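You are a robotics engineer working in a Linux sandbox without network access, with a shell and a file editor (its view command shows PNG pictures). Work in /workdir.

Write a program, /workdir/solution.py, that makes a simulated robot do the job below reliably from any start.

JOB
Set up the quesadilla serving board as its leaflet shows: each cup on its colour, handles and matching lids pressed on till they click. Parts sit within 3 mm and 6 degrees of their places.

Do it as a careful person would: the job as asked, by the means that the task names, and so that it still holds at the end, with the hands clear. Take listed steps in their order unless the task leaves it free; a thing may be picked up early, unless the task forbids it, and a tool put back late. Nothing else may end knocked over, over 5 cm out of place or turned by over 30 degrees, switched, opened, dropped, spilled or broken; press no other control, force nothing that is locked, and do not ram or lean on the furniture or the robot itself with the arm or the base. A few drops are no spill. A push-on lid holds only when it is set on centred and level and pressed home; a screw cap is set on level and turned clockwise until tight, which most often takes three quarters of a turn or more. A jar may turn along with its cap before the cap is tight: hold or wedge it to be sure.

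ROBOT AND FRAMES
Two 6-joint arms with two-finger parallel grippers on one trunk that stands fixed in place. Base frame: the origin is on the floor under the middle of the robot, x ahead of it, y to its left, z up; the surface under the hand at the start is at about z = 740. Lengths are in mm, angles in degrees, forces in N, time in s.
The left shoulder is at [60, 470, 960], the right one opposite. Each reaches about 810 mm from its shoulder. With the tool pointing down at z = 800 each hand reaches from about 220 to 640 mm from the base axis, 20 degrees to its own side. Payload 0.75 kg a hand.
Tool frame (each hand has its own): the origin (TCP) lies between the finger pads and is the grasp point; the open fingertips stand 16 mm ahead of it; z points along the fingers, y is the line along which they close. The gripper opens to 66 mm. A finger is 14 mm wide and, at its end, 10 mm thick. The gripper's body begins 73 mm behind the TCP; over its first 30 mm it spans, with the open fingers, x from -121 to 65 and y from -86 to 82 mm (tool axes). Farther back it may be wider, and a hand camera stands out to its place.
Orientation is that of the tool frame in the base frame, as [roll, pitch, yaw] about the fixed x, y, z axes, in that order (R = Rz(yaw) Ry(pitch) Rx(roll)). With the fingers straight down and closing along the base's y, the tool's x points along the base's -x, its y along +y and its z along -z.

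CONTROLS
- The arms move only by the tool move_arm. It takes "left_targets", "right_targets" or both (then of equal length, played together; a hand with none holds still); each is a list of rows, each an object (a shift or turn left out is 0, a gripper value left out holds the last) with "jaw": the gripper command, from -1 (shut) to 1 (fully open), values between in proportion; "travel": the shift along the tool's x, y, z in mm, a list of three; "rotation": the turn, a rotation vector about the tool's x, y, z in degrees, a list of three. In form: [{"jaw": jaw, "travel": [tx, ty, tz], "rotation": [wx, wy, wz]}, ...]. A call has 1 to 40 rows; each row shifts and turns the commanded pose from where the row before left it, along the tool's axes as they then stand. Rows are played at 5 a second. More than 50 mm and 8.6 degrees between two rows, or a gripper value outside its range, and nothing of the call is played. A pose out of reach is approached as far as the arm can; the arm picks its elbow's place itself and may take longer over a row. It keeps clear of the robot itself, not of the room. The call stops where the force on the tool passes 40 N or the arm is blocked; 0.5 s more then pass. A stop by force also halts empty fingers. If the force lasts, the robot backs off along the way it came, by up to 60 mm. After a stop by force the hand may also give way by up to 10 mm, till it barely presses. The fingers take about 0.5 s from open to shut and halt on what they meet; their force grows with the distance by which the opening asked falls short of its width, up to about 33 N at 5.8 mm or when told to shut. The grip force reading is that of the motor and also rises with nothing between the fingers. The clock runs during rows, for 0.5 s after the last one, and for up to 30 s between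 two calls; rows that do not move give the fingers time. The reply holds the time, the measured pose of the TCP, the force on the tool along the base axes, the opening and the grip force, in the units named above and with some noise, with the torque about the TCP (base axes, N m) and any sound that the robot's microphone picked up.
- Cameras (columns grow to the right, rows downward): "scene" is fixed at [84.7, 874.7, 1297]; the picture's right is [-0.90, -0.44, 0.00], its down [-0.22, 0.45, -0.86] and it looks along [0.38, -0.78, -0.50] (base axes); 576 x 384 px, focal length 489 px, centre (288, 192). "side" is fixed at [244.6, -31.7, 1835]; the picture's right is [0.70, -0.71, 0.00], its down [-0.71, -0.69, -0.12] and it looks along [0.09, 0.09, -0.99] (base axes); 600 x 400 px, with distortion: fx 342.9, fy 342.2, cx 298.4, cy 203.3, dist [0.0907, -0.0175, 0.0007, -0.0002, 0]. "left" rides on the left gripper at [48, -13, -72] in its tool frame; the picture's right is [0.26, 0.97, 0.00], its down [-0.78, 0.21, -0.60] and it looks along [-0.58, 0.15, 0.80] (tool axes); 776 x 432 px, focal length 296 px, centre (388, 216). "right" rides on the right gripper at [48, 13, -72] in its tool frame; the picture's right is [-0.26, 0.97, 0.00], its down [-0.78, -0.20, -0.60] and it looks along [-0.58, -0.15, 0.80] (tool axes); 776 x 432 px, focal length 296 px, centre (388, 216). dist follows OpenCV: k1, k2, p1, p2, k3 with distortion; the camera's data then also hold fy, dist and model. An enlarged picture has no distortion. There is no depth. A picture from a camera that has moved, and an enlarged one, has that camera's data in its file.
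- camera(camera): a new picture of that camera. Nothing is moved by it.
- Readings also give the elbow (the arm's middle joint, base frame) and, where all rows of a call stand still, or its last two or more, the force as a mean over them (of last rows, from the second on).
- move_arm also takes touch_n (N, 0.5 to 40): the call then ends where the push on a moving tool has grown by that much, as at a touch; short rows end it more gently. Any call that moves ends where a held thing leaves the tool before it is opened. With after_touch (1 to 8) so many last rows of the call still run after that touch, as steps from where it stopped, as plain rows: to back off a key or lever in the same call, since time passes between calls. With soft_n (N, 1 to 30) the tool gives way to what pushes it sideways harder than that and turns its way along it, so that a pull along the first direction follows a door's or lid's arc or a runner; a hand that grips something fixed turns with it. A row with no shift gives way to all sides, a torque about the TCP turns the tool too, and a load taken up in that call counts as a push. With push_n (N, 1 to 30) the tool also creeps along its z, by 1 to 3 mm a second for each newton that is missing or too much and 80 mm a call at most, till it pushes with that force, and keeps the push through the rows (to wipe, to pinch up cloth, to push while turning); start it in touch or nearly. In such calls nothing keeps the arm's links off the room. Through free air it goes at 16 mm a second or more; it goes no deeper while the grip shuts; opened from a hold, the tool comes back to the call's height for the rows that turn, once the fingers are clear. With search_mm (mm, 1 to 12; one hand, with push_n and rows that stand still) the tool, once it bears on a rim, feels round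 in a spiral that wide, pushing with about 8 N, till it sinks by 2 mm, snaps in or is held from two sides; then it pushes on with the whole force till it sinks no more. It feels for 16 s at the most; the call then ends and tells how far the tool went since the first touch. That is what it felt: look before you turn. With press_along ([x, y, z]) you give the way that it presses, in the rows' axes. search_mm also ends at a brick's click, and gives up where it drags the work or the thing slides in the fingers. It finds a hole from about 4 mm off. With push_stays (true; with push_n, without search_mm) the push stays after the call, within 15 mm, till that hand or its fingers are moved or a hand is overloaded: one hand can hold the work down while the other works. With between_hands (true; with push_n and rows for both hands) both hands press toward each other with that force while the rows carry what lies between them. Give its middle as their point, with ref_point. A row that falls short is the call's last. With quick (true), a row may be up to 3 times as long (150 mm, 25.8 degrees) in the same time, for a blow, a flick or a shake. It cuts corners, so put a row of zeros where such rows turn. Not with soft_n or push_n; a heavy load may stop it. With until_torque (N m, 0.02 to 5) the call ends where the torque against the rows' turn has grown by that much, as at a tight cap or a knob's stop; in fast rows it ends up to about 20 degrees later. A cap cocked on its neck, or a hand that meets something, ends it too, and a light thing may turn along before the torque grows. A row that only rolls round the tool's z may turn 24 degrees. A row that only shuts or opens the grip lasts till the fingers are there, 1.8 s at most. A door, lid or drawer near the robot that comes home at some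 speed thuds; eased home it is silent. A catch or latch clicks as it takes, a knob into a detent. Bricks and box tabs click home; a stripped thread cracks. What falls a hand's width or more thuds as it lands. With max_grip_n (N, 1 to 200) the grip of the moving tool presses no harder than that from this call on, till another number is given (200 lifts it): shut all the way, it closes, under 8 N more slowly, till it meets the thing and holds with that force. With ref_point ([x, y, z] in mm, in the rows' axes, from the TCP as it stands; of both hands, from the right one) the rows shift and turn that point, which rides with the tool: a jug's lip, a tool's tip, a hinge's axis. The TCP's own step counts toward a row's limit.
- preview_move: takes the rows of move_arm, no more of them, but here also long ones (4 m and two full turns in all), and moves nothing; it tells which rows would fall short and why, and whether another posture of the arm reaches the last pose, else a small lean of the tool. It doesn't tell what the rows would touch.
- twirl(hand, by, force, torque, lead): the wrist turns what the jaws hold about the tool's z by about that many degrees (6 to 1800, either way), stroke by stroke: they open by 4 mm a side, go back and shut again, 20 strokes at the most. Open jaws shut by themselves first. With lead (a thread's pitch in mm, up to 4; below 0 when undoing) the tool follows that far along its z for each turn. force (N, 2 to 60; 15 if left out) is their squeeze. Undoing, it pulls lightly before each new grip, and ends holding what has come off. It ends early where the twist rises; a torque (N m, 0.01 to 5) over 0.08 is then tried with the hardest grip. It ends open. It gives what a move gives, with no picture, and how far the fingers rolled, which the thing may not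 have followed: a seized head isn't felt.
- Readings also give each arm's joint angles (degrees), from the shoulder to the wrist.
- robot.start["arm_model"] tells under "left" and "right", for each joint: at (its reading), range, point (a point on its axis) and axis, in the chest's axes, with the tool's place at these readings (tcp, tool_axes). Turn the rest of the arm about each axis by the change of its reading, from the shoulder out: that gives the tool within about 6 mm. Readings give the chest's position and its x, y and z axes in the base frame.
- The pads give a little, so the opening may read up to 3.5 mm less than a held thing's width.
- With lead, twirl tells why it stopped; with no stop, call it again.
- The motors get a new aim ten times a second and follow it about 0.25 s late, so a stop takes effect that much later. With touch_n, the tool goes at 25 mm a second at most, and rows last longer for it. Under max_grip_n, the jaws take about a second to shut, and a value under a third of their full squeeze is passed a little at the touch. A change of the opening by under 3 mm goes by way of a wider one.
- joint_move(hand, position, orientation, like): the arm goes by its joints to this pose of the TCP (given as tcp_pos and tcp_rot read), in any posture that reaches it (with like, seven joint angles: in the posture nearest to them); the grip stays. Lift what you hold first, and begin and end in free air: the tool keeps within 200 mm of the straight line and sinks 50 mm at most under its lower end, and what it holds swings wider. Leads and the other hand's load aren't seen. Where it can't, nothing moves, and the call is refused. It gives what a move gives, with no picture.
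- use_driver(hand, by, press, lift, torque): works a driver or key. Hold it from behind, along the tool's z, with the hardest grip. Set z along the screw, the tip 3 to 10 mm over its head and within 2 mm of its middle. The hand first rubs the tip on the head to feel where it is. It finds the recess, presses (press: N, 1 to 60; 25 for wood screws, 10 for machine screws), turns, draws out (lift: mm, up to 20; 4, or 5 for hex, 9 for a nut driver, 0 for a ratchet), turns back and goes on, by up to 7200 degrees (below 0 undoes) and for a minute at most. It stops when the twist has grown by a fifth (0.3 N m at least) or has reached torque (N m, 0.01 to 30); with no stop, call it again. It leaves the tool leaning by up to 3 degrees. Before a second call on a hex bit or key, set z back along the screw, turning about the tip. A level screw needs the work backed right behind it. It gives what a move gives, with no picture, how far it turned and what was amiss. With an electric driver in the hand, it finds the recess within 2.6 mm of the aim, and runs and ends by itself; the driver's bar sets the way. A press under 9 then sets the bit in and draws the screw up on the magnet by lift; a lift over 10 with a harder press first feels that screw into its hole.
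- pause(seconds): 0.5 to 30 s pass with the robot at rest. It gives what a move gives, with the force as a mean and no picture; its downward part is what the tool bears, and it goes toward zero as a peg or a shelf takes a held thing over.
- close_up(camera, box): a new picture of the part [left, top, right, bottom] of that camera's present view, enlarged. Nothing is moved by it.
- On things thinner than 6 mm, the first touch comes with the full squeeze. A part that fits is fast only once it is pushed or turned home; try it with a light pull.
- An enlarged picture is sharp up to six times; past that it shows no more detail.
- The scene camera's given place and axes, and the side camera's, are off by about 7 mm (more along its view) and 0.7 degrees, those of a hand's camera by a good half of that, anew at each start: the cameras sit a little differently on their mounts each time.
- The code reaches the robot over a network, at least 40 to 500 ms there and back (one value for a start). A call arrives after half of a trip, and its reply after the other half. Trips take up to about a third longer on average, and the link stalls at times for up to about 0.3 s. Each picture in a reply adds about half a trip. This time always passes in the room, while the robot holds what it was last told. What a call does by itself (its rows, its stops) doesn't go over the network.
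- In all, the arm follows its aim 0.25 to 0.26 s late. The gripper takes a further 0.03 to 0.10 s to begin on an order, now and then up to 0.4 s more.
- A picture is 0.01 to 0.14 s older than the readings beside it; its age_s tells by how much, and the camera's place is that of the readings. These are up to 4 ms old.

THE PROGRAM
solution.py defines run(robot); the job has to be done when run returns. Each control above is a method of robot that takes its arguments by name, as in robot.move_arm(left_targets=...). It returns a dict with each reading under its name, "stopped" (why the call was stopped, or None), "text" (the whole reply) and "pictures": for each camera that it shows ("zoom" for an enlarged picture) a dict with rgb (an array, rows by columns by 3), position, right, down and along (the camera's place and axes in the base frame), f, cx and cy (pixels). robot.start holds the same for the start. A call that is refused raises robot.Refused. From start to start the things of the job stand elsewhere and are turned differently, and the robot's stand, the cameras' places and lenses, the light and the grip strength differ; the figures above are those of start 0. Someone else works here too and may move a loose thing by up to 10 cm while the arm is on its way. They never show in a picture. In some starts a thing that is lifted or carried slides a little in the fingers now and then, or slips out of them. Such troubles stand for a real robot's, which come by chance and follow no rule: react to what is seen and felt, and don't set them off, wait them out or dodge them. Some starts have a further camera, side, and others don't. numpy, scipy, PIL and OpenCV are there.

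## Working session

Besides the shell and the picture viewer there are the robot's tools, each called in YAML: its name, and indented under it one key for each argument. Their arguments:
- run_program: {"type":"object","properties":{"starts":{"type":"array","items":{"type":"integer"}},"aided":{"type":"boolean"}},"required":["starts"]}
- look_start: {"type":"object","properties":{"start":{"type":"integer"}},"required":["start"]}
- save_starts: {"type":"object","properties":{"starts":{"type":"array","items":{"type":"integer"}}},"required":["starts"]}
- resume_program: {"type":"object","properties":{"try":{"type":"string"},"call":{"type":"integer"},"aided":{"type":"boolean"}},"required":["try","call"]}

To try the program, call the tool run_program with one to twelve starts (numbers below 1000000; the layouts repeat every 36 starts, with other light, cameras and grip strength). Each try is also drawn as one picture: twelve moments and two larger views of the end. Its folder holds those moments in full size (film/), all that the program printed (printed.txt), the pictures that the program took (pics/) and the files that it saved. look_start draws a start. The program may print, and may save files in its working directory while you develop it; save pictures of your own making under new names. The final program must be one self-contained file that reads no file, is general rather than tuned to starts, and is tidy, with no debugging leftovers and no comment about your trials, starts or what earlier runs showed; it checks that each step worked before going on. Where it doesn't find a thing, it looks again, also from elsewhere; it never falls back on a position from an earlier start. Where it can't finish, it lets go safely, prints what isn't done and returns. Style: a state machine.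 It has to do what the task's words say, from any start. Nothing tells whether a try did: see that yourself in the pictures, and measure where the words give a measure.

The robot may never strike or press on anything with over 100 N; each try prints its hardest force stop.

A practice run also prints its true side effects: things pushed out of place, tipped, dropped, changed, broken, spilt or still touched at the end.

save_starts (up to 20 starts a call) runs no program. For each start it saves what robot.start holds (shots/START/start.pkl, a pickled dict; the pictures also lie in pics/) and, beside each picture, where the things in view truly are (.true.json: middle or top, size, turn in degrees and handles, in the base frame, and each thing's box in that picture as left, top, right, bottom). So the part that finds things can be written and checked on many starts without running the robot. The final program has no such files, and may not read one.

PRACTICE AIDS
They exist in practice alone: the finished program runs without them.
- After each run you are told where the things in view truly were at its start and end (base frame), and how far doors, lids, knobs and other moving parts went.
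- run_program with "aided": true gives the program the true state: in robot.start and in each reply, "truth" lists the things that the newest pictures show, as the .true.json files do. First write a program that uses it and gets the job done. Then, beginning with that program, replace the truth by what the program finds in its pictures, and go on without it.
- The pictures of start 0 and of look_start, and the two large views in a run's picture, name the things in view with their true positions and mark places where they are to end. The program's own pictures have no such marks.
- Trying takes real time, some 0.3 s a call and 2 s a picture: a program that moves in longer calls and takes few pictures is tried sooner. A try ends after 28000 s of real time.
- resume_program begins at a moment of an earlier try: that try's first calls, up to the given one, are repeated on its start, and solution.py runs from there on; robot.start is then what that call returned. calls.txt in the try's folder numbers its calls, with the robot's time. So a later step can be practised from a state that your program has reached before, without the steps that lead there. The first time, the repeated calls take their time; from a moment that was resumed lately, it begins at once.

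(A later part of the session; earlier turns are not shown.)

View /workdir/runs/018_start1/film.png

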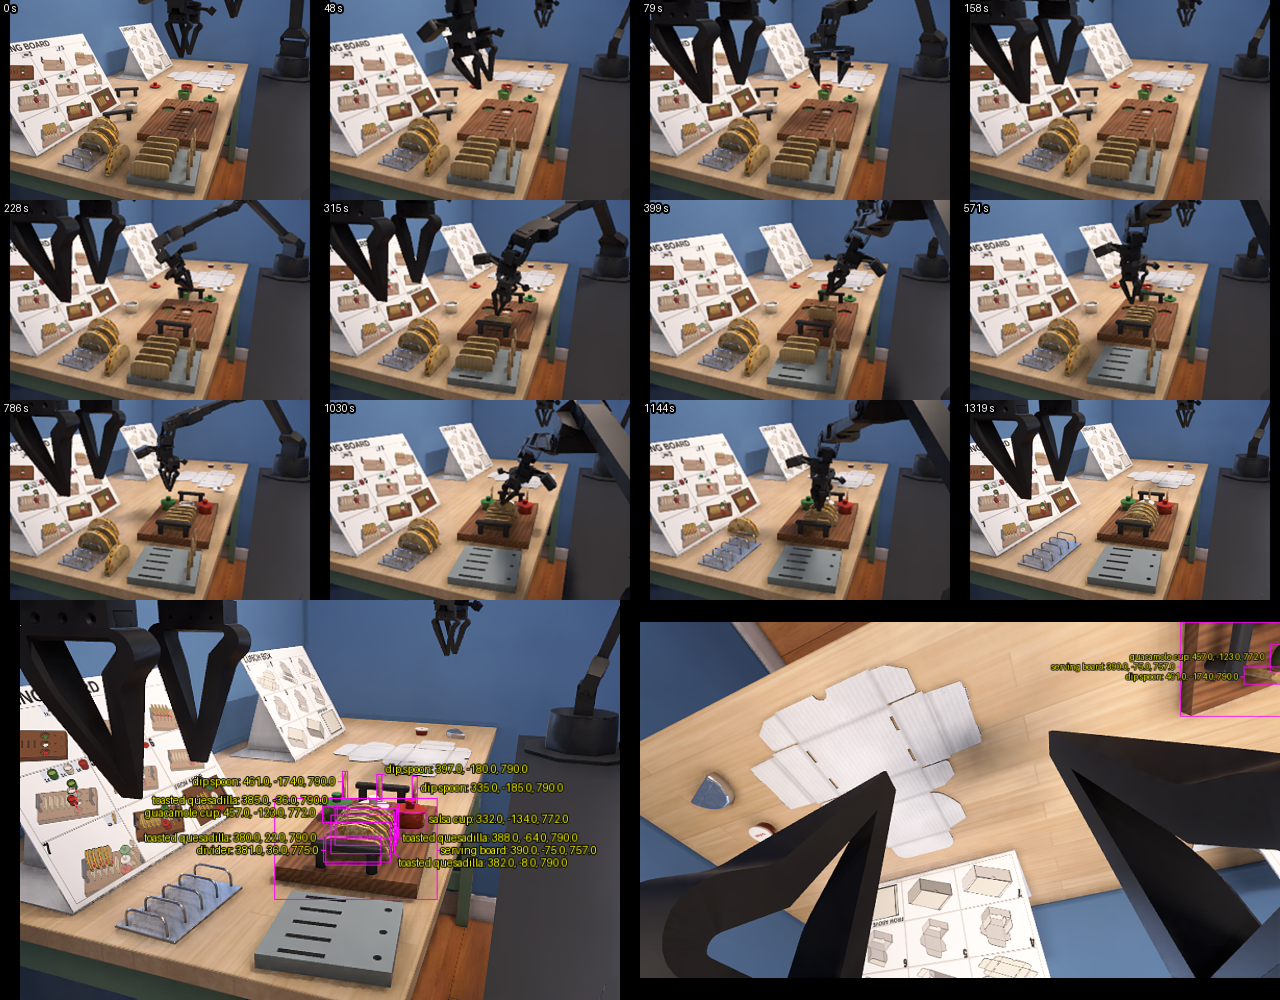

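```bash
cd /workdir/dev; ls; wc -l p*.py; ls /workdir/runs
```

```text
__pycache__
a1.py
b1.py
b2.py
base.py
build.py
c1.py
c2.py
data.py
dbg.py
devlog.py
e1.py
e2.py
e3.py
ed.py
fitdim.py
j2.py
j3.py
j4.py
j5.py
joints.py
l1.py
lg.sh
mo.py
mock.py
old
p1_geom.py
p2_shapes.py
p3_seeing.py
p4_arm.py
p5_plan.py
p6_world.py
p7_job.py
q1.py
q2.py
q3.py
q4.py
q5.py
rec.py
replay.py
s1.py
s2.py
shapes_fit.py
snaps.py
sol.py
t4.py
tworld.py
v0.py
x1.py
x2.py
  452 p1_geom.py
  149 p2_shapes.py
  205 p3_seeing.py
  225 p4_arm.py
  121 p5_plan.py
   84 p6_world.py
  504 p7_job.py
 1740 total
002_start4
003_start4
004_start4
005_start14
005_start4
005_start6
006_start6
007_start4
008_start0
008_start13
008_start9
009_start13
009_start9
010_start9
011_start9
012_start9
013_start9
014_start0
015_start2
016_start15
017_start5
018_start1
018_start9
```

```bash
cd /workdir/dev; cat p1_geom.py p2_shapes.py
```

```text
import collections
import enum
import functools
import re

import cv2
import numpy as np
from scipy.optimize import least_squares
from scipy.spatial import ConvexHull
from scipy.spatial.transform import Rotation

# ---------------------------------------------------------------- geometry (mm, degrees)

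RAD = np.pi / 180
GRAIN = 0.75
UP = np.array([0.0, 0.0, 1.0])
DOWN = np.diag([-1.0, 1.0, -1.0])


def rot(vector):
    return Rotation.from_rotvec(np.asarray(vector, float) * RAD).as_matrix()


def rotvec(R):
    return Rotation.from_matrix(R[..., :3, :3]).as_rotvec() / RAD


def turn(axis, angle):
    """The 4x4 turn about coordinate axis 0, 1 or 2."""
    T, c, s = np.eye(4), np.cos(angle * RAD), np.sin(angle * RAD)
    i, j = (axis + 1) % 3, (axis + 2) % 3
    T[i, i], T[i, j], T[j, i], T[j, j] = c, -s, s, c
    return T


def pose(R=None, p=(0, 0, 0)):
    T = np.eye(4)
    if R is not None:
        T[:3, :3] = R
    T[:3, 3] = p
    return T


def shift(x=0.0, y=0.0, z=0.0):
    return pose(None, (x, y, z))


def flat(x, y, z, yaw=0.0):
    return shift(x, y, z) @ turn(2, yaw)


def inv(T):
    return pose(T[:3, :3].T, -T[:3, :3].T @ T[:3, 3])


def apply(T, points):
    return np.asarray(points, float) @ T[:3, :3].T + T[:3, 3]


def nudge(T, d):
    """T shifted by d[:3] and turned by d[3:], both in its own axes."""
    return T @ pose(rot(d[3:]), d[:3])


def offset(A, B):
    """The nudge that takes A to B."""
    D = inv(A) @ B
    return np.r_[D[:3, 3], rotvec(D)]


def yaw_of(T):
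    return np.arctan2(T[1, 0], T[0, 0]) / RAD


def lean_of(T):
    return np.arccos(np.clip(T[2, 2], -1, 1)) / RAD


def norm(v):
    return float(np.linalg.norm(v))


def apart(A, B):
    return norm((A - B)[:2, 3])


def unit(v):
    return v / (np.linalg.norm(v, axis=-1, keepdims=True) + 1e-12)


# ---------------------------------------------------------------- arm kinematics

HANDS = ("left", "right")
SIDE = {"left": 1, "right": -1}
SHOULDER = {hand: np.array([60.0, 470.0 * SIDE[hand], 960.0]) for hand in HANDS}
UPPER_ARM, FOREARM, HAND_LENGTH = 305.85, 300.0, 199.7
REACH = 597.0


def forward(hand, q):
    T = pose(None, SHOULDER[hand]) @ turn(2, q[0]) @ turn(1, q[1]) @ shift(UPPER_ARM)
    T = T @ turn(1, q[2]) @ shift(FOREARM) @ turn(0, q[3]) @ turn(1, q[4]) @ turn(0, q[5])
    return T @ shift(HAND_LENGTH) @ turn(1, 90)


def wrist(hand, T):
    """The wrist's centre, seen from the shoulder."""
    return T[..., :3, 3] - HAND_LENGTH * T[..., :3, 2] - SHOULDER[hand]


def inverse(hand, T):
    w = wrist(hand, T)
    cos = np.clip((w @ w - UPPER_ARM ** 2 - FOREARM ** 2) / (2 * UPPER_ARM * FOREARM), -1, 1)
    elbow = np.arccos(cos)
    pitch = -np.arctan2(w[2], norm(w[:2])) - np.arctan2(FOREARM * np.sin(elbow), UPPER_ARM + FOREARM * cos)
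    q = np.array([np.arctan2(w[1], w[0]), pitch, elbow]) / RAD
    M = (turn(2, q[0]) @ turn(1, q[1] + q[2])).T @ pose(T[:3, :3]) @ turn(1, -90)
    rest = [np.arctan2(M[1, 0], -M[2, 0]), np.arccos(np.clip(M[0, 0], -1, 1)), np.arctan2(M[0, 1], M[0, 2])]
    return np.r_[q, np.array(rest) / RAD]


def nominal_mount(hand):
    """The hand camera's frame (right, down, along) in the tool frame, before calibration."""
    s = SIDE[hand]
    U, _, V = np.linalg.svd([[0.256 * s, -0.7757, -0.5768], [0.9667, 0.2054 * s, 0.1528 * s], [0, -0.5966, 0.8024]])
    return pose(U @ V, (48.2, -12.8 * s, -72.6))


# ---------------------------------------------------------------- shapes

class Solid:
    """A convex piece: its corners, its planes, and samples along its edges."""

    def __init__(self, points, step=2.0, drawn=True):
        points = np.asarray(points, float)
        hull = ConvexHull(points)
        self.corners = points[hull.vertices]
        self.planes = np.unique(hull.equations.round(4), axis=0)
        self.centre = (self.corners.min(0) + self.corners.max(0)) / 2
        self.radius = np.linalg.norm(self.corners - self.centre, axis=1).max()
        rows = []
        for i, facet in enumerate(hull.simplices if drawn else []):
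            for k, j in enumerate(hull.neighbors[i]):
                n1, n2 = hull.equations[i, :3], hull.equations[j, :3]
                if j > i and n1 @ n2 < 0.9995:
                    a, b = points[np.delete(facet, k)]
                    count = max(1, round(norm(b - a) / step))
                    rows += [np.r_[a + (b - a) * (m + 0.5) / count, unit(b - a), n1, n2, norm(b - a) / count / step]
                             for m in range(count)]
        self.edges = np.array(rows).reshape(-1, 13)
        self.struts = points[np.vstack([hull.simplices[:, :2], hull.simplices[:, 1:], hull.simplices[:, ::2]])]

    def depth(self, points):
        """How far each point lies outside (negative: inside), by the nearest plane."""
        return (points @ self.planes[:, :3].T + self.planes[:, 3]).max(1)

    def hides(self, eye, points, margin):
        """Which points are hidden from the eye by this piece, grown by the margin."""
        rays = points - eye
        along = np.clip(rays @ (self.centre - eye) / (rays * rays).sum(1), 0, 1)
        near = np.linalg.norm(eye + along[:, None] * rays - self.centre, axis=1) < self.radius + margin + 1
        if near.any():
            start = self.planes[:, :3] @ eye + self.planes[:, 3] - margin
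            slope = rays[near] @ self.planes[:, :3].T
            t = -start / np.where(np.abs(slope) < 1e-9, 1e-9, slope)
            enter = np.where(slope < 0, t, 0).max(1)
            near[near] = enter < np.where(slope >= 0, t, 1).min(1).clip(None, 1)
        return near


def box(x0, x1, y0, y1, z0, z1):
    return np.array([(x, y, z) for x in (x0, x1) for y in (y0, y1) for z in (z0, z1)], float)


def ring(radius, count):
    a = np.arange(count) * 2 * np.pi / count
    return np.c_[radius * np.cos(a), radius * np.sin(a), 0 * a]


def lathe(profile, sides=32, x=0.0, y=0.0):
    a = np.arange(sides) * 2 * np.pi / sides
    grow = 2 / (1 + np.cos(np.pi / sides))
    return np.vstack([np.c_[x + r * grow * np.cos(a), y + r * grow * np.sin(a), z + 0 * a] for r, z in profile])


def slab(outline, thickness):
    """An outline in the x-z plane, thickened along y."""
    return np.array([(x, y, z) for x, z in outline for y in (-thickness / 2, thickness / 2)], float)


def loop(points, step, contrast=(0, 0, 0), weight=1.0, trim=0.0):
    """Marks along a closed outline on a level face: place, tangent, inward way, contrast, weight."""
    points, rows = np.asarray(points, float), []
    for a, b in zip(points, np.roll(points, -1, 0)):
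        length, t = norm(b - a), unit(b - a)
        count = max(1, round((length - 2 * trim) / step))
        rows += [np.r_[a + t * (trim + (length - 2 * trim) * (m + 0.5) / count), t, np.cross(UP, t), contrast, weight]
                 for m in range(count)]
    return np.array(rows)


def circle(x, y, z, r, step, contrast=(0, 0, 0), weight=1.0):
    sides = max(8, round(2 * np.pi * r / step))
    a = np.arange(sides) * 2 * np.pi / sides
    r = r / np.cos(np.pi / sides)
    return loop(np.c_[x + r * np.cos(a), y + r * np.sin(a), z + 0 * a], 1e3, contrast, weight)


class Shape:
    """Convex pieces with drawn marks on them. The contrast of an edge is the way in which the
    colour features change when going inward across it; all zero if that isn't known."""

    def __init__(self, solids, marks=(), contrast=(0, 0, 0), crease=0.5):
        self.solids, self.contrast, self.crease = solids, np.array(contrast, float), crease
        self.marks = np.vstack(marks) if len(marks) else np.zeros((0, 13))
        self.corners = np.vstack([s.corners for s in solids])

    def skin(self):
        """Points on the surface, about 3 mm apart along the edges."""
        points = np.vstack([np.linspace(a, b, 2 + int(norm(b - a) / 3)) for s in self.solids for a, b in s.struts])
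        return points[np.unique(np.floor(points / 3), axis=0, return_index=True)[1]]

    def hides(self, eye, points, margin):
        hidden = np.zeros(len(points), bool)
        for solid in self.solids:
            hidden |= solid.hides(eye, points, margin)
        return hidden

    def seen_marks(self, eye):
        marks = self.marks[self.marks[:, 2] < eye[2]]
        return marks[~self.hides(eye, marks[:, :3], -0.3)]

    def outline(self, eye):
        """All edge samples that can be seen from the eye, in the form of marks."""
        found = [self.seen_marks(eye)]
        for solid in self.solids:
            E = solid.edges
            front1, front2 = (((eye - E[:, :3]) * E[:, k:k + 3]).sum(1) > 0 for k in (6, 9))
            rim = front1 != front2
            keep = rim | (front1 & front2 & ((E[:, 6:9] * E[:, 9:12]).sum(1) < 0.6) & (self.crease > 0))
            E, rim = E[keep], rim[keep]
            seen, backed = np.ones(len(E), bool), np.zeros(len(E), bool)
            beyond = E[:, :3] + 100 * unit(E[:, :3] - eye)
            for other in self.solids:
                if other is not solid and len(E):
                    seen &= ~other.hides(eye, E[:, :3], 0.2)
                    backed |= other.hides(eye, beyond, 0.0)
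            free = rim & ~backed
            marks = np.c_[E[:, :6], -(E[:, 6:9] + E[:, 9:12]), free[:, None] * self.contrast,
                          E[:, 12] * np.where(free, 1.0, self.crease)]
            found.append(marks[seen & (marks[:, 12] > 0)])
        return np.vstack(found)


class Group:
    """Shapes that stand fixed to each other, each with its pose in the group's frame. The first counts most."""

    def __init__(self, members):
        self.members = members
        self.corners = np.vstack([apply(T, shape.corners) for shape, T in members])

    def outline(self, eye):
        found = []
        for i, (shape, T) in enumerate(self.members):
            marks = shape.outline(apply(inv(T), eye))
            marks = np.c_[apply(T, marks[:, :3]), marks[:, 3:6] @ T[:3, :3].T, marks[:, 6:9] @ T[:3, :3].T, marks[:, 9:]]
            found.append(np.c_[marks[:, :12], marks[:, 12] * (0.4 if i else 1), np.full(len(marks), i)])
        marks = np.vstack(found)
        for i, (shape, T) in enumerate(self.members):
            back = inv(T)
            marks = marks[~shape.hides(apply(back, eye), apply(back, marks[:, :3]), 0.3) | (marks[:, 13] == i)]
        return marks[:, :13]


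# ---------------------------------------------------------------- pictures and model fitting

def camera_frame(picture):
    U, _, V = np.linalg.svd(np.array([picture["right"], picture["down"], picture["along"]]).T)
    return pose(U @ V, picture["position"])


class View:
    """A picture with its camera frame and its colour features (brightness, redness, yellowness)."""

    def __init__(self, picture, frame, blockers=()):
        self.frame, self.blockers = frame, list(blockers)
        self.f, self.centre = picture["f"], np.array([picture["cx"], picture["cy"]]) - 0.5
        rgb = picture["rgb"].astype(np.float32)
        self.size = np.array(rgb.shape[1::-1])
        self.rgb = rgb / max(np.percentile(rgb[::4, ::4].mean(2), 88), 8.0)
        log = np.log(self.rgb + 0.06)
        light = 2 * np.sqrt(self.rgb @ np.float32([0.3, 0.59, 0.11]) + 0.01)
        self.features = np.dstack([light, 0.7 * (log[..., 0] - log[..., 1]), 0.7 * (log[..., 1] - log[..., 2])])
        self.blurred, self.classes = {}, {}

    @property
    def eye(self):
        return self.frame[:3, 3]

    def smooth(self, sigma):
        sigma = round(sigma * 5) / 5
        if sigma not in self.blurred:
            self.blurred[sigma] = cv2.GaussianBlur(self.features, (0, 0), sigma)
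        return self.blurred[sigma]

    def free(self):
        """The pixels that no blocker covers."""
        mask = np.ones(self.size[::-1], np.uint8)
        for shape, T in self.blockers:
            for solid in shape.solids:
                corners = apply(T, solid.corners)
                if ((corners - self.eye) @ self.frame[:3, 2]).max() > 0:
                    hull = cv2.convexHull(self.project(corners).clip(-3e4, 3e4).astype(np.int32))
                    cv2.fillConvexPoly(mask, hull, 0)
        return cv2.erode(mask, np.ones((7, 7)))

    def project(self, points):
        X = apply(inv(self.frame), points)
        return self.centre + self.f * X[..., :2] / np.maximum(X[..., 2:], 1.0)

    def cast(self, pixels, z):
        """Where the rays through the pixels meet the level plane at height z."""
        pixels = np.asarray(pixels, float)
        rays = np.c_[(pixels - self.centre) / self.f, np.ones(len(pixels))] @ self.frame[:3, :3].T
        return self.eye + rays * ((z - self.eye[2]) / np.minimum(rays[:, 2], -1e-3))[:, None]

    def sees(self, points, blockers=(), margin=1.5):
        uv = self.project(points)
        seen = ((uv > 3) & (uv < self.size - 4)).all(1) & ((points - self.eye) @ self.frame[:3, 2] > 15)
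        for shape, T in self.blockers + list(blockers):
            if seen.any():
                back = inv(T)
                seen[seen] = ~shape.hides(apply(back, self.eye), apply(back, points[seen]), margin)
        return seen

    def sample(self, pixels, sigma=0.6):
        return cv2.remap(self.smooth(sigma), np.atleast_3d(pixels).astype(np.float32), None, cv2.INTER_LINEAR,
                         borderMode=cv2.BORDER_REPLICATE)


class Edges:
    """The edges that a shape at a pose should show in a view, and how they move when it is nudged.
    They are measured in grains: pixels, or more than that where a pixel is finer than the shapes are true."""

    def __init__(self, view, shape, T, blockers):
        marks = shape.outline(apply(inv(T), view.eye))
        self.total = marks[:, 12].sum()
        marks = marks[view.sees(apply(T, marks[:, :3]), blockers)]
        self.view, self.marks, self.contrast = view, marks, marks[:, 9:12]
        M = inv(view.frame) @ T
        X, R = apply(M, marks[:, :3]), M[:3, :3]
        self.uv = view.centre + view.f * X[:, :2] / X[:, 2:]
        tangent = marks[:, 3:6] @ R.T
        tangent = tangent[:, :2] - X[:, :2] / X[:, 2:] * tangent[:, 2:]
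        self.weight = marks[:, 12] * np.clip(1.5 * np.linalg.norm(tangent, axis=1), 0, 1)
        self.tangent = unit(tangent)
        normal = self.tangent[:, ::-1] * (1, -1)
        slope = np.c_[normal, -(normal * X[:, :2]).sum(1) / X[:, 2]] * (view.f / X[:, 2:]) @ R
        inward = np.where((slope * marks[:, 6:9]).sum(1) < 0, -1.0, 1.0)[:, None]
        grain = np.clip(GRAIN * view.f / X[:, 2:], 1, 2.4)
        self.normal, slope = normal * inward * grain, slope * inward / grain
        self.tangent, self.blur = self.tangent * grain, 0.6 * np.median(grain) if len(X) else 0.6
        self.jacobian = np.c_[slope, np.cross(marks[:, :3], slope) * RAD]

    def responses(self, half, step):
        """Edge strength along each sample's normal, at 2 * half + 1 places."""
        k = np.arange(-half - 1, half + 2) * step
        line = self.uv[:, None] + k[None, :, None] * self.normal[:, None]
        along = 1.3 * step * self.tangent[:, None]
        values = sum(self.view.sample(line + s * along, self.blur * step) for s in (-1, 0, 1)) / 3
        change = (values[:, 2:] - values[:, :-2]) / 2
        strength = np.linalg.norm(change, axis=2)
        signed = (change * self.contrast[:, None]).sum(2)
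        known = self.contrast.any(1)[:, None]
        inside = ((line > 0) & (line < self.view.size - 1)).all(2)[:, 1:-1]
        return np.where(known, np.sqrt(np.clip(signed, 0, None) * strength), strength) * inside


class Fit:
    """A fitted pose with its support (share of the seen edges found) and its information matrix."""

    def __init__(self, T, support=0.0, seen=0.0, share=0.0, information=None):
        self.T, self.support, self.seen, self.share = T, support, seen, share
        self.information = np.zeros((6, 6)) if information is None else information


def search(edges, spread, start, rng):
    """The best nudge (in standard deviations) over whole response profiles, by cross-entropy search."""
    moves = np.hstack([e.jacobian.T for e in edges]).T @ spread
    step = float(np.clip(np.percentile(np.linalg.norm(moves, axis=1), 80) / 8, 1.0, 6.0))
    half = 30
    table = np.vstack([e.responses(half, step) for e in edges])
    table = table / (table + 0.04)
    table = (table - table.mean(1, keepdims=True)) * np.concatenate([e.weight for e in edges])[:, None]
    table[:, [0, -1]] = 0
    pick = rng.permutation(len(table))[:350]
    table, moves = table[pick].astype(np.float32), (moves[pick] / step).astype(np.float32)
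    rows = np.arange(len(table)) * table.shape[1]
    scale = np.abs(table).max(1).sum() + 1e-6

    def score(z):
        index = np.clip(z.astype(np.float32) @ moves.T + (half + 0.5), 0, 2 * half).astype(np.int32)
        return table.ravel()[index + rows].sum(1) / scale - 0.006 * ((z + start) ** 2).sum(1)

    n = spread.shape[1]
    z = np.vstack([np.zeros(n), rng.normal(size=(4000, n)) * rng.choice([0.4, 0.9, 1.4], (4000, 1)) - start])
    for width in (0.35, 0.2, 0.12, 0.07, 0.04):
        elite = z[np.argsort(-score(z))[:24]]
        z = np.vstack([elite, np.repeat(elite, 30, 0) + rng.normal(size=(720, n)) * width])
    return z[np.argmax(score(z))], step


def track(views, shape, T, sigma, blockers=(), coarse=True):
    """Fits a shape to one or more views. sigma holds the prior's standard deviations of a nudge
    of T, or is a matrix whose columns are such nudges."""
    sigma = np.asarray(sigma, float)
    spread = np.diag(sigma)[:, sigma > 0] if sigma.ndim == 1 else sigma
    z, rng, step = np.zeros(spread.shape[1]), np.random.default_rng(0), 1.0

    def edges_now():
        found = [Edges(view, shape, nudge(T, spread @ z), blockers) for view in views]
        return [e for e in found if len(e.uv)]

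    for narrow in (1.0, 0.35) if coarse else ():
        edges = edges_now()
        if sum(len(e.uv) for e in edges) < 8:
            return Fit(T)
        dz, step = search(edges, spread * narrow, z * (narrow == 1), rng)
        z = z + dz * narrow
    for half, step in ((4, min(max(step, 1.5), 3.0)), (4, 1.0), (3, 1.0)):
        edges = edges_now()
        if sum(len(e.uv) for e in edges) < 8:
            return Fit(T)
        table = np.vstack([e.responses(half, step) for e in edges])
        rows = np.arange(len(table))
        peak = (table * np.exp(-0.5 * (np.arange(-half, half + 1) / half) ** 2))[:, 1:-1].argmax(1) + 1
        a, b, c = table[rows, peak - 1], table[rows, peak], table[rows, peak + 1]
        found = (peak - half + np.clip((a - c) / (2 * (a - 2 * b + c) - 1e-9), -1, 1)) * step
        weight = np.concatenate([e.weight for e in edges])
        quality = b ** 2 / (b ** 2 + 0.02 ** 2) * (b > 0.9 * np.maximum(a, c))
        J = np.vstack([e.jacobian for e in edges])
        A, dz = J @ spread, 0 * z
        for _ in range(6):
            agree = quality / (1 + ((found - A @ dz) / (0.45 * half * step)) ** 2) ** 2
            w = weight * agree * min(1.0, 60 / weight.sum())
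            dz = np.linalg.solve(A.T @ (A * w[:, None]) + np.eye(len(z)), A.T @ (w * found) - z)
        z = z + dz
    seen = sum(e.marks[:, 12].sum() for e in edges)
    return Fit(nudge(T, spread @ z), float(weight @ agree / weight.sum()), float(weight.sum()),
               float(seen / sum(e.total for e in edges)), J.T @ (J * w[:, None]))


# ---------------------------------------------------------------- the things of the job

TABLE_Z, BOARD_Z = 740.0, 764.0
SLOTS = [-112.0 + 29 * k for k in range(5)]
WELL_U, HOLE_U, PEG_U, PEG_V = 54.0, 105.0, 143.0, 36.0
LANES = {"red": -63.0, "white": 0.0, "green": 63.0}
DARKER = (-1, 0, 0)
TINT = {"red": (0, 1, 0), "white": (0.7, -0.5, -0.5), "green": (0, -1, 0)}


def rectangle(x0, x1, y0, y1, z=0.0):
    return [(x0, y0, z), (x1, y0, z), (x1, y1, z), (x0, y1, z)]


class BoardShape(Shape):
    """The board, with its origin in the middle of its top and x toward the wells."""

    def __init__(self):
        marks = [loop(rectangle(u - 3.6, u + 3.6, -25.6, 25.6), 3, DARKER, trim=1) for u in SLOTS]
        for colour, v in LANES.items():
            marks += [circle(WELL_U, v, -9.6, 14, 3, TINT[colour]), circle(WELL_U, v, 0, 24, 4, DARKER, 0.4),
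                      circle(HOLE_U, v, 0, 4.8, 2, DARKER)]
        marks.append(loop(rectangle(-160, 160, -100, 100), 6, DARKER, 0.5, trim=2))
        super().__init__([Solid(box(-160, 160, -100, 100, -24, 0), drawn=False)], marks)

    def seen_marks(self, eye):
        place, inward = self.marks[:, :3], self.marks[:, 6:9]
        at_top = place + (eye - place) * (place[:, 2:] / (place[:, 2:] - eye[2]))
        sunk = (place[:, 2] < 0) & (np.linalg.norm((at_top - place - 14 * inward)[:, :2], axis=1) > 22.5)
        facing = ((eye - place) * inward).sum(1) < 0
        near_side = (self.marks[:, 12] == 0.5) & facing
        return self.marks[~(sunk | near_side)]


def cup_shape(colour):
    wall, rim = lathe([(20.2, 0), (23.4, 18), (25.2, 31.8)]), lathe([(26, 31.8), (26, 32.7), (25.1, 33.6)])
    return Shape([Solid(wall, drawn=False), Solid(rim)], [circle(0, 0, 33.6, 22.8, 2, weight=0.7)], TINT[colour], 0.8)


def lid_shape(colour):
    return Shape([Solid(lathe([(26.7, 5), (26.7, 8.1), (26, 8.8)])), Solid(lathe([(7.4, 8.8), (7.4, 21.6)], 16), 1.5),
                  Solid(lathe([(8.3, 21.6), (8.3, 23.5), (7.3, 24.5)], 16), 1.5)], contrast=TINT[colour], crease=0.3)


def rounded(x, z, radius, count=5):
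    """A quarter circle that rounds the corner at (x, z)."""
    return [(x - radius + radius * np.cos(a), z - radius + radius * np.sin(a)) for a in np.linspace(0, np.pi / 2, count)]


def handle_shape():
    bar = np.vstack([box(-49.7 + 6.9 - y, 49.7 - 6.9 + y, -y, y, 32.3 - z, 32.3 + z) for y, z in rounded(6.9, 5.8, 3.5, 3)])
    posts = [Solid(lathe([(7.9, 0), (7.9, 26.5)], 16, x)) for x in (-PEG_V, PEG_V)]
    return Shape([Solid(bar)] + posts, contrast=DARKER, crease=0)


def divider_shape():
    plate = [(side * x, z) for side in (1, -1) for x, z in rounded(41, 45.8, 8) + [(41, 12)]]
    return Shape([Solid(slab(plate, 5.8)), Solid(box(-25, 25, -2.9, 2.9, 0, 12))], crease=0.7)


def spoon_shape():
    bowl = [slab(ring(k, 20)[:, :2] * (11.5, 16.2) + (0, 68), 6.5 * np.sqrt(1 - k * k)) for k in (1, 0.85, 0.5)]
    return Shape([Solid(lathe([(3.9, 0), (3.9, 55.5)], 12), 1.5), Solid(np.vstack(bowl), 1.5)], crease=0.1)


def quesadilla_shape():
    arc = ring(1, 32)[:17, :2] * (51.5, 50)
    filling = [np.r_[a[0] + t * (b - a)[0], side * 4.7, a[1] + t * (b - a)[1], np.insert(unit(b - a), 1, 0), 0, -side, 0, 0, 0, 1, 1]
               for side in (1, -1) for a, b in zip(arc, arc[1:]) for t in (1 / 6, 3 / 6, 5 / 6)]
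    return Shape([Solid(slab(arc, 14.8))], [np.array(filling)], crease=0)


FINGER_WEDGE = np.array([(x, y, 16.0) for x in (8.2, -1.7) for y in (0.1, 1.95)]
                        + [(x, y, -36.4) for x in (18.65, -20.7) for y in (5.4, 25.0)])
FINGER_ROOT = np.array([(x, y, z) for x, z, y0, y1 in ((18, -36, 5, 25), (-21, -36, 5, 25), (25, -46, 6, 30),
                                                       (28, -58, 6, 32), (25, -75, 6, 34), (-32, -60, 6, 32),
                                                       (-32, -75, 6, 34)) for y in (y0, y1)], float)
FINGERTIP = np.array([3.3, 0.0, 16.0])
FINGER = [Solid(FINGER_WEDGE), Solid(FINGER_ROOT)]
HAND_BODY = [Solid(box(*sides), drawn=False) for sides in ((-122, -30, -28, 28, -140, -92), (-32, 32, -86, 86, -115, -73),
                                                           (30, 66, -32, 32, -105, -68), (-45, 45, -45, 45, -230, -110))]


@functools.lru_cache(maxsize=None)
def fingers(opening, drawn=False):
    return Shape([Solid((piece + (0, opening / 2, 0)) * (1, side, 1), 1.0, drawn and piece is FINGER_WEDGE)
                  for side in (1, -1) for piece in (FINGER_WEDGE, FINGER_ROOT)], contrast=DARKER, crease=0)


class Kind:
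    """A sort of part. Its origin is the middle of its foot, and x is its long axis. It is gripped across y
    at grip_z, where it is so wide, with the jaws open by spare more; it enters its seat by depth."""

    def __init__(self, name, shape, colour=None, width=0.0, grip_z=0.0, spare=0.0, squeeze=0.0, depth=0.0, round_=False):
        self.name, self.shape, self.colour, self.round = name, shape, colour, round_
        self.title, self.clicks = f"{colour} {name}" if round_ else name, name in ("handle", "lid")
        self.width, self.grip_z, self.spare, self.squeeze, self.depth = width, grip_z, spare, squeeze, depth
        self.height = shape.corners[:, 2].max()
        self.turns = range(0, 360, 15) if round_ else (0, 180)
        self.leans = sorted(range(0 if round_ or name == "spoon" else -56, 57, 8), key=abs)


BOARD = Kind("board", BoardShape())
RACK = Kind("rack", Shape([Solid(box(-72.4, 72.4, -96.5, 48.7, 0, 18))], crease=0.7), "grey")
HANDLE = Kind("handle", handle_shape(), "black", 14, 33, 18, 200, 10)
DIVIDER = Kind("divider", divider_shape(), None, 6, 35, 12, 200, 12)
SPOON = Kind("spoon", spoon_shape(), None, 7, 46, 14, 200, 14)
QUESADILLA = Kind("quesadilla", quesadilla_shape(), "orange", 15, 44, 10, 15, 34)
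CUPS = {c: Kind("cup", cup_shape(c), c, 52, 29, 14, 20, 9, True) for c in LANES}
LIDS = {c: Kind("lid", lid_shape(c), c, 16, 19, 18, 200, 5, True) for c in LANES}
RACK_SEATS = ([(DIVIDER, flat(30 * k - 60, 0, 6, 90)) for k in range(5)]
              + [(SPOON, flat(50 * k - 50, -80, 4)) for k in range(3)])
LEAFLET_STEPS = [
    [(HANDLE, flat(u, 0, 0, 90)) for u in (-PEG_U, PEG_U)],
    [(DIVIDER, flat(u, 0, -12, 90)) for u in SLOTS],
    [(CUPS[c], flat(WELL_U, v, -9)) for c, v in LANES.items()],
    [(LIDS[c], flat(WELL_U, v, 19.5)) for c, v in LANES.items()],
    [(SPOON, flat(HOLE_U, v, -14)) for v in LANES.values()],
    [(QUESADILLA, flat(u + 14.5, 0, 0, 90)) for u in SLOTS[:4]],
]


class Thing:
    """Something in the room. If it stands in a carrier (the board, the rack or a hand), it moves with that."""

    def __init__(self, kind, local=None, carrier=None):
        self.kind, self.local, self.carrier = kind, local, carrier

    @property
    def located(self):
        return self.local is not None and (self.carrier is None or self.carrier.located)

    @property
    def T(self):
        return self.carrier.T @ self.local if self.carrier else self.local

    def put(self, T, carrier=None):
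        self.carrier, self.local = carrier, inv(carrier.T) @ T if carrier else T


class Seat(Thing):
    """A place for a part, which it enters by depth. One that belongs to no step of the leaflet is a stop on the way."""

    def __init__(self, kind, local, carrier, depth=0.0, step=None):
        super().__init__(kind, local, carrier)
        self.depth, self.step = depth, step
        self.part, self.tries, self.correction = None, 0, 0.0
```

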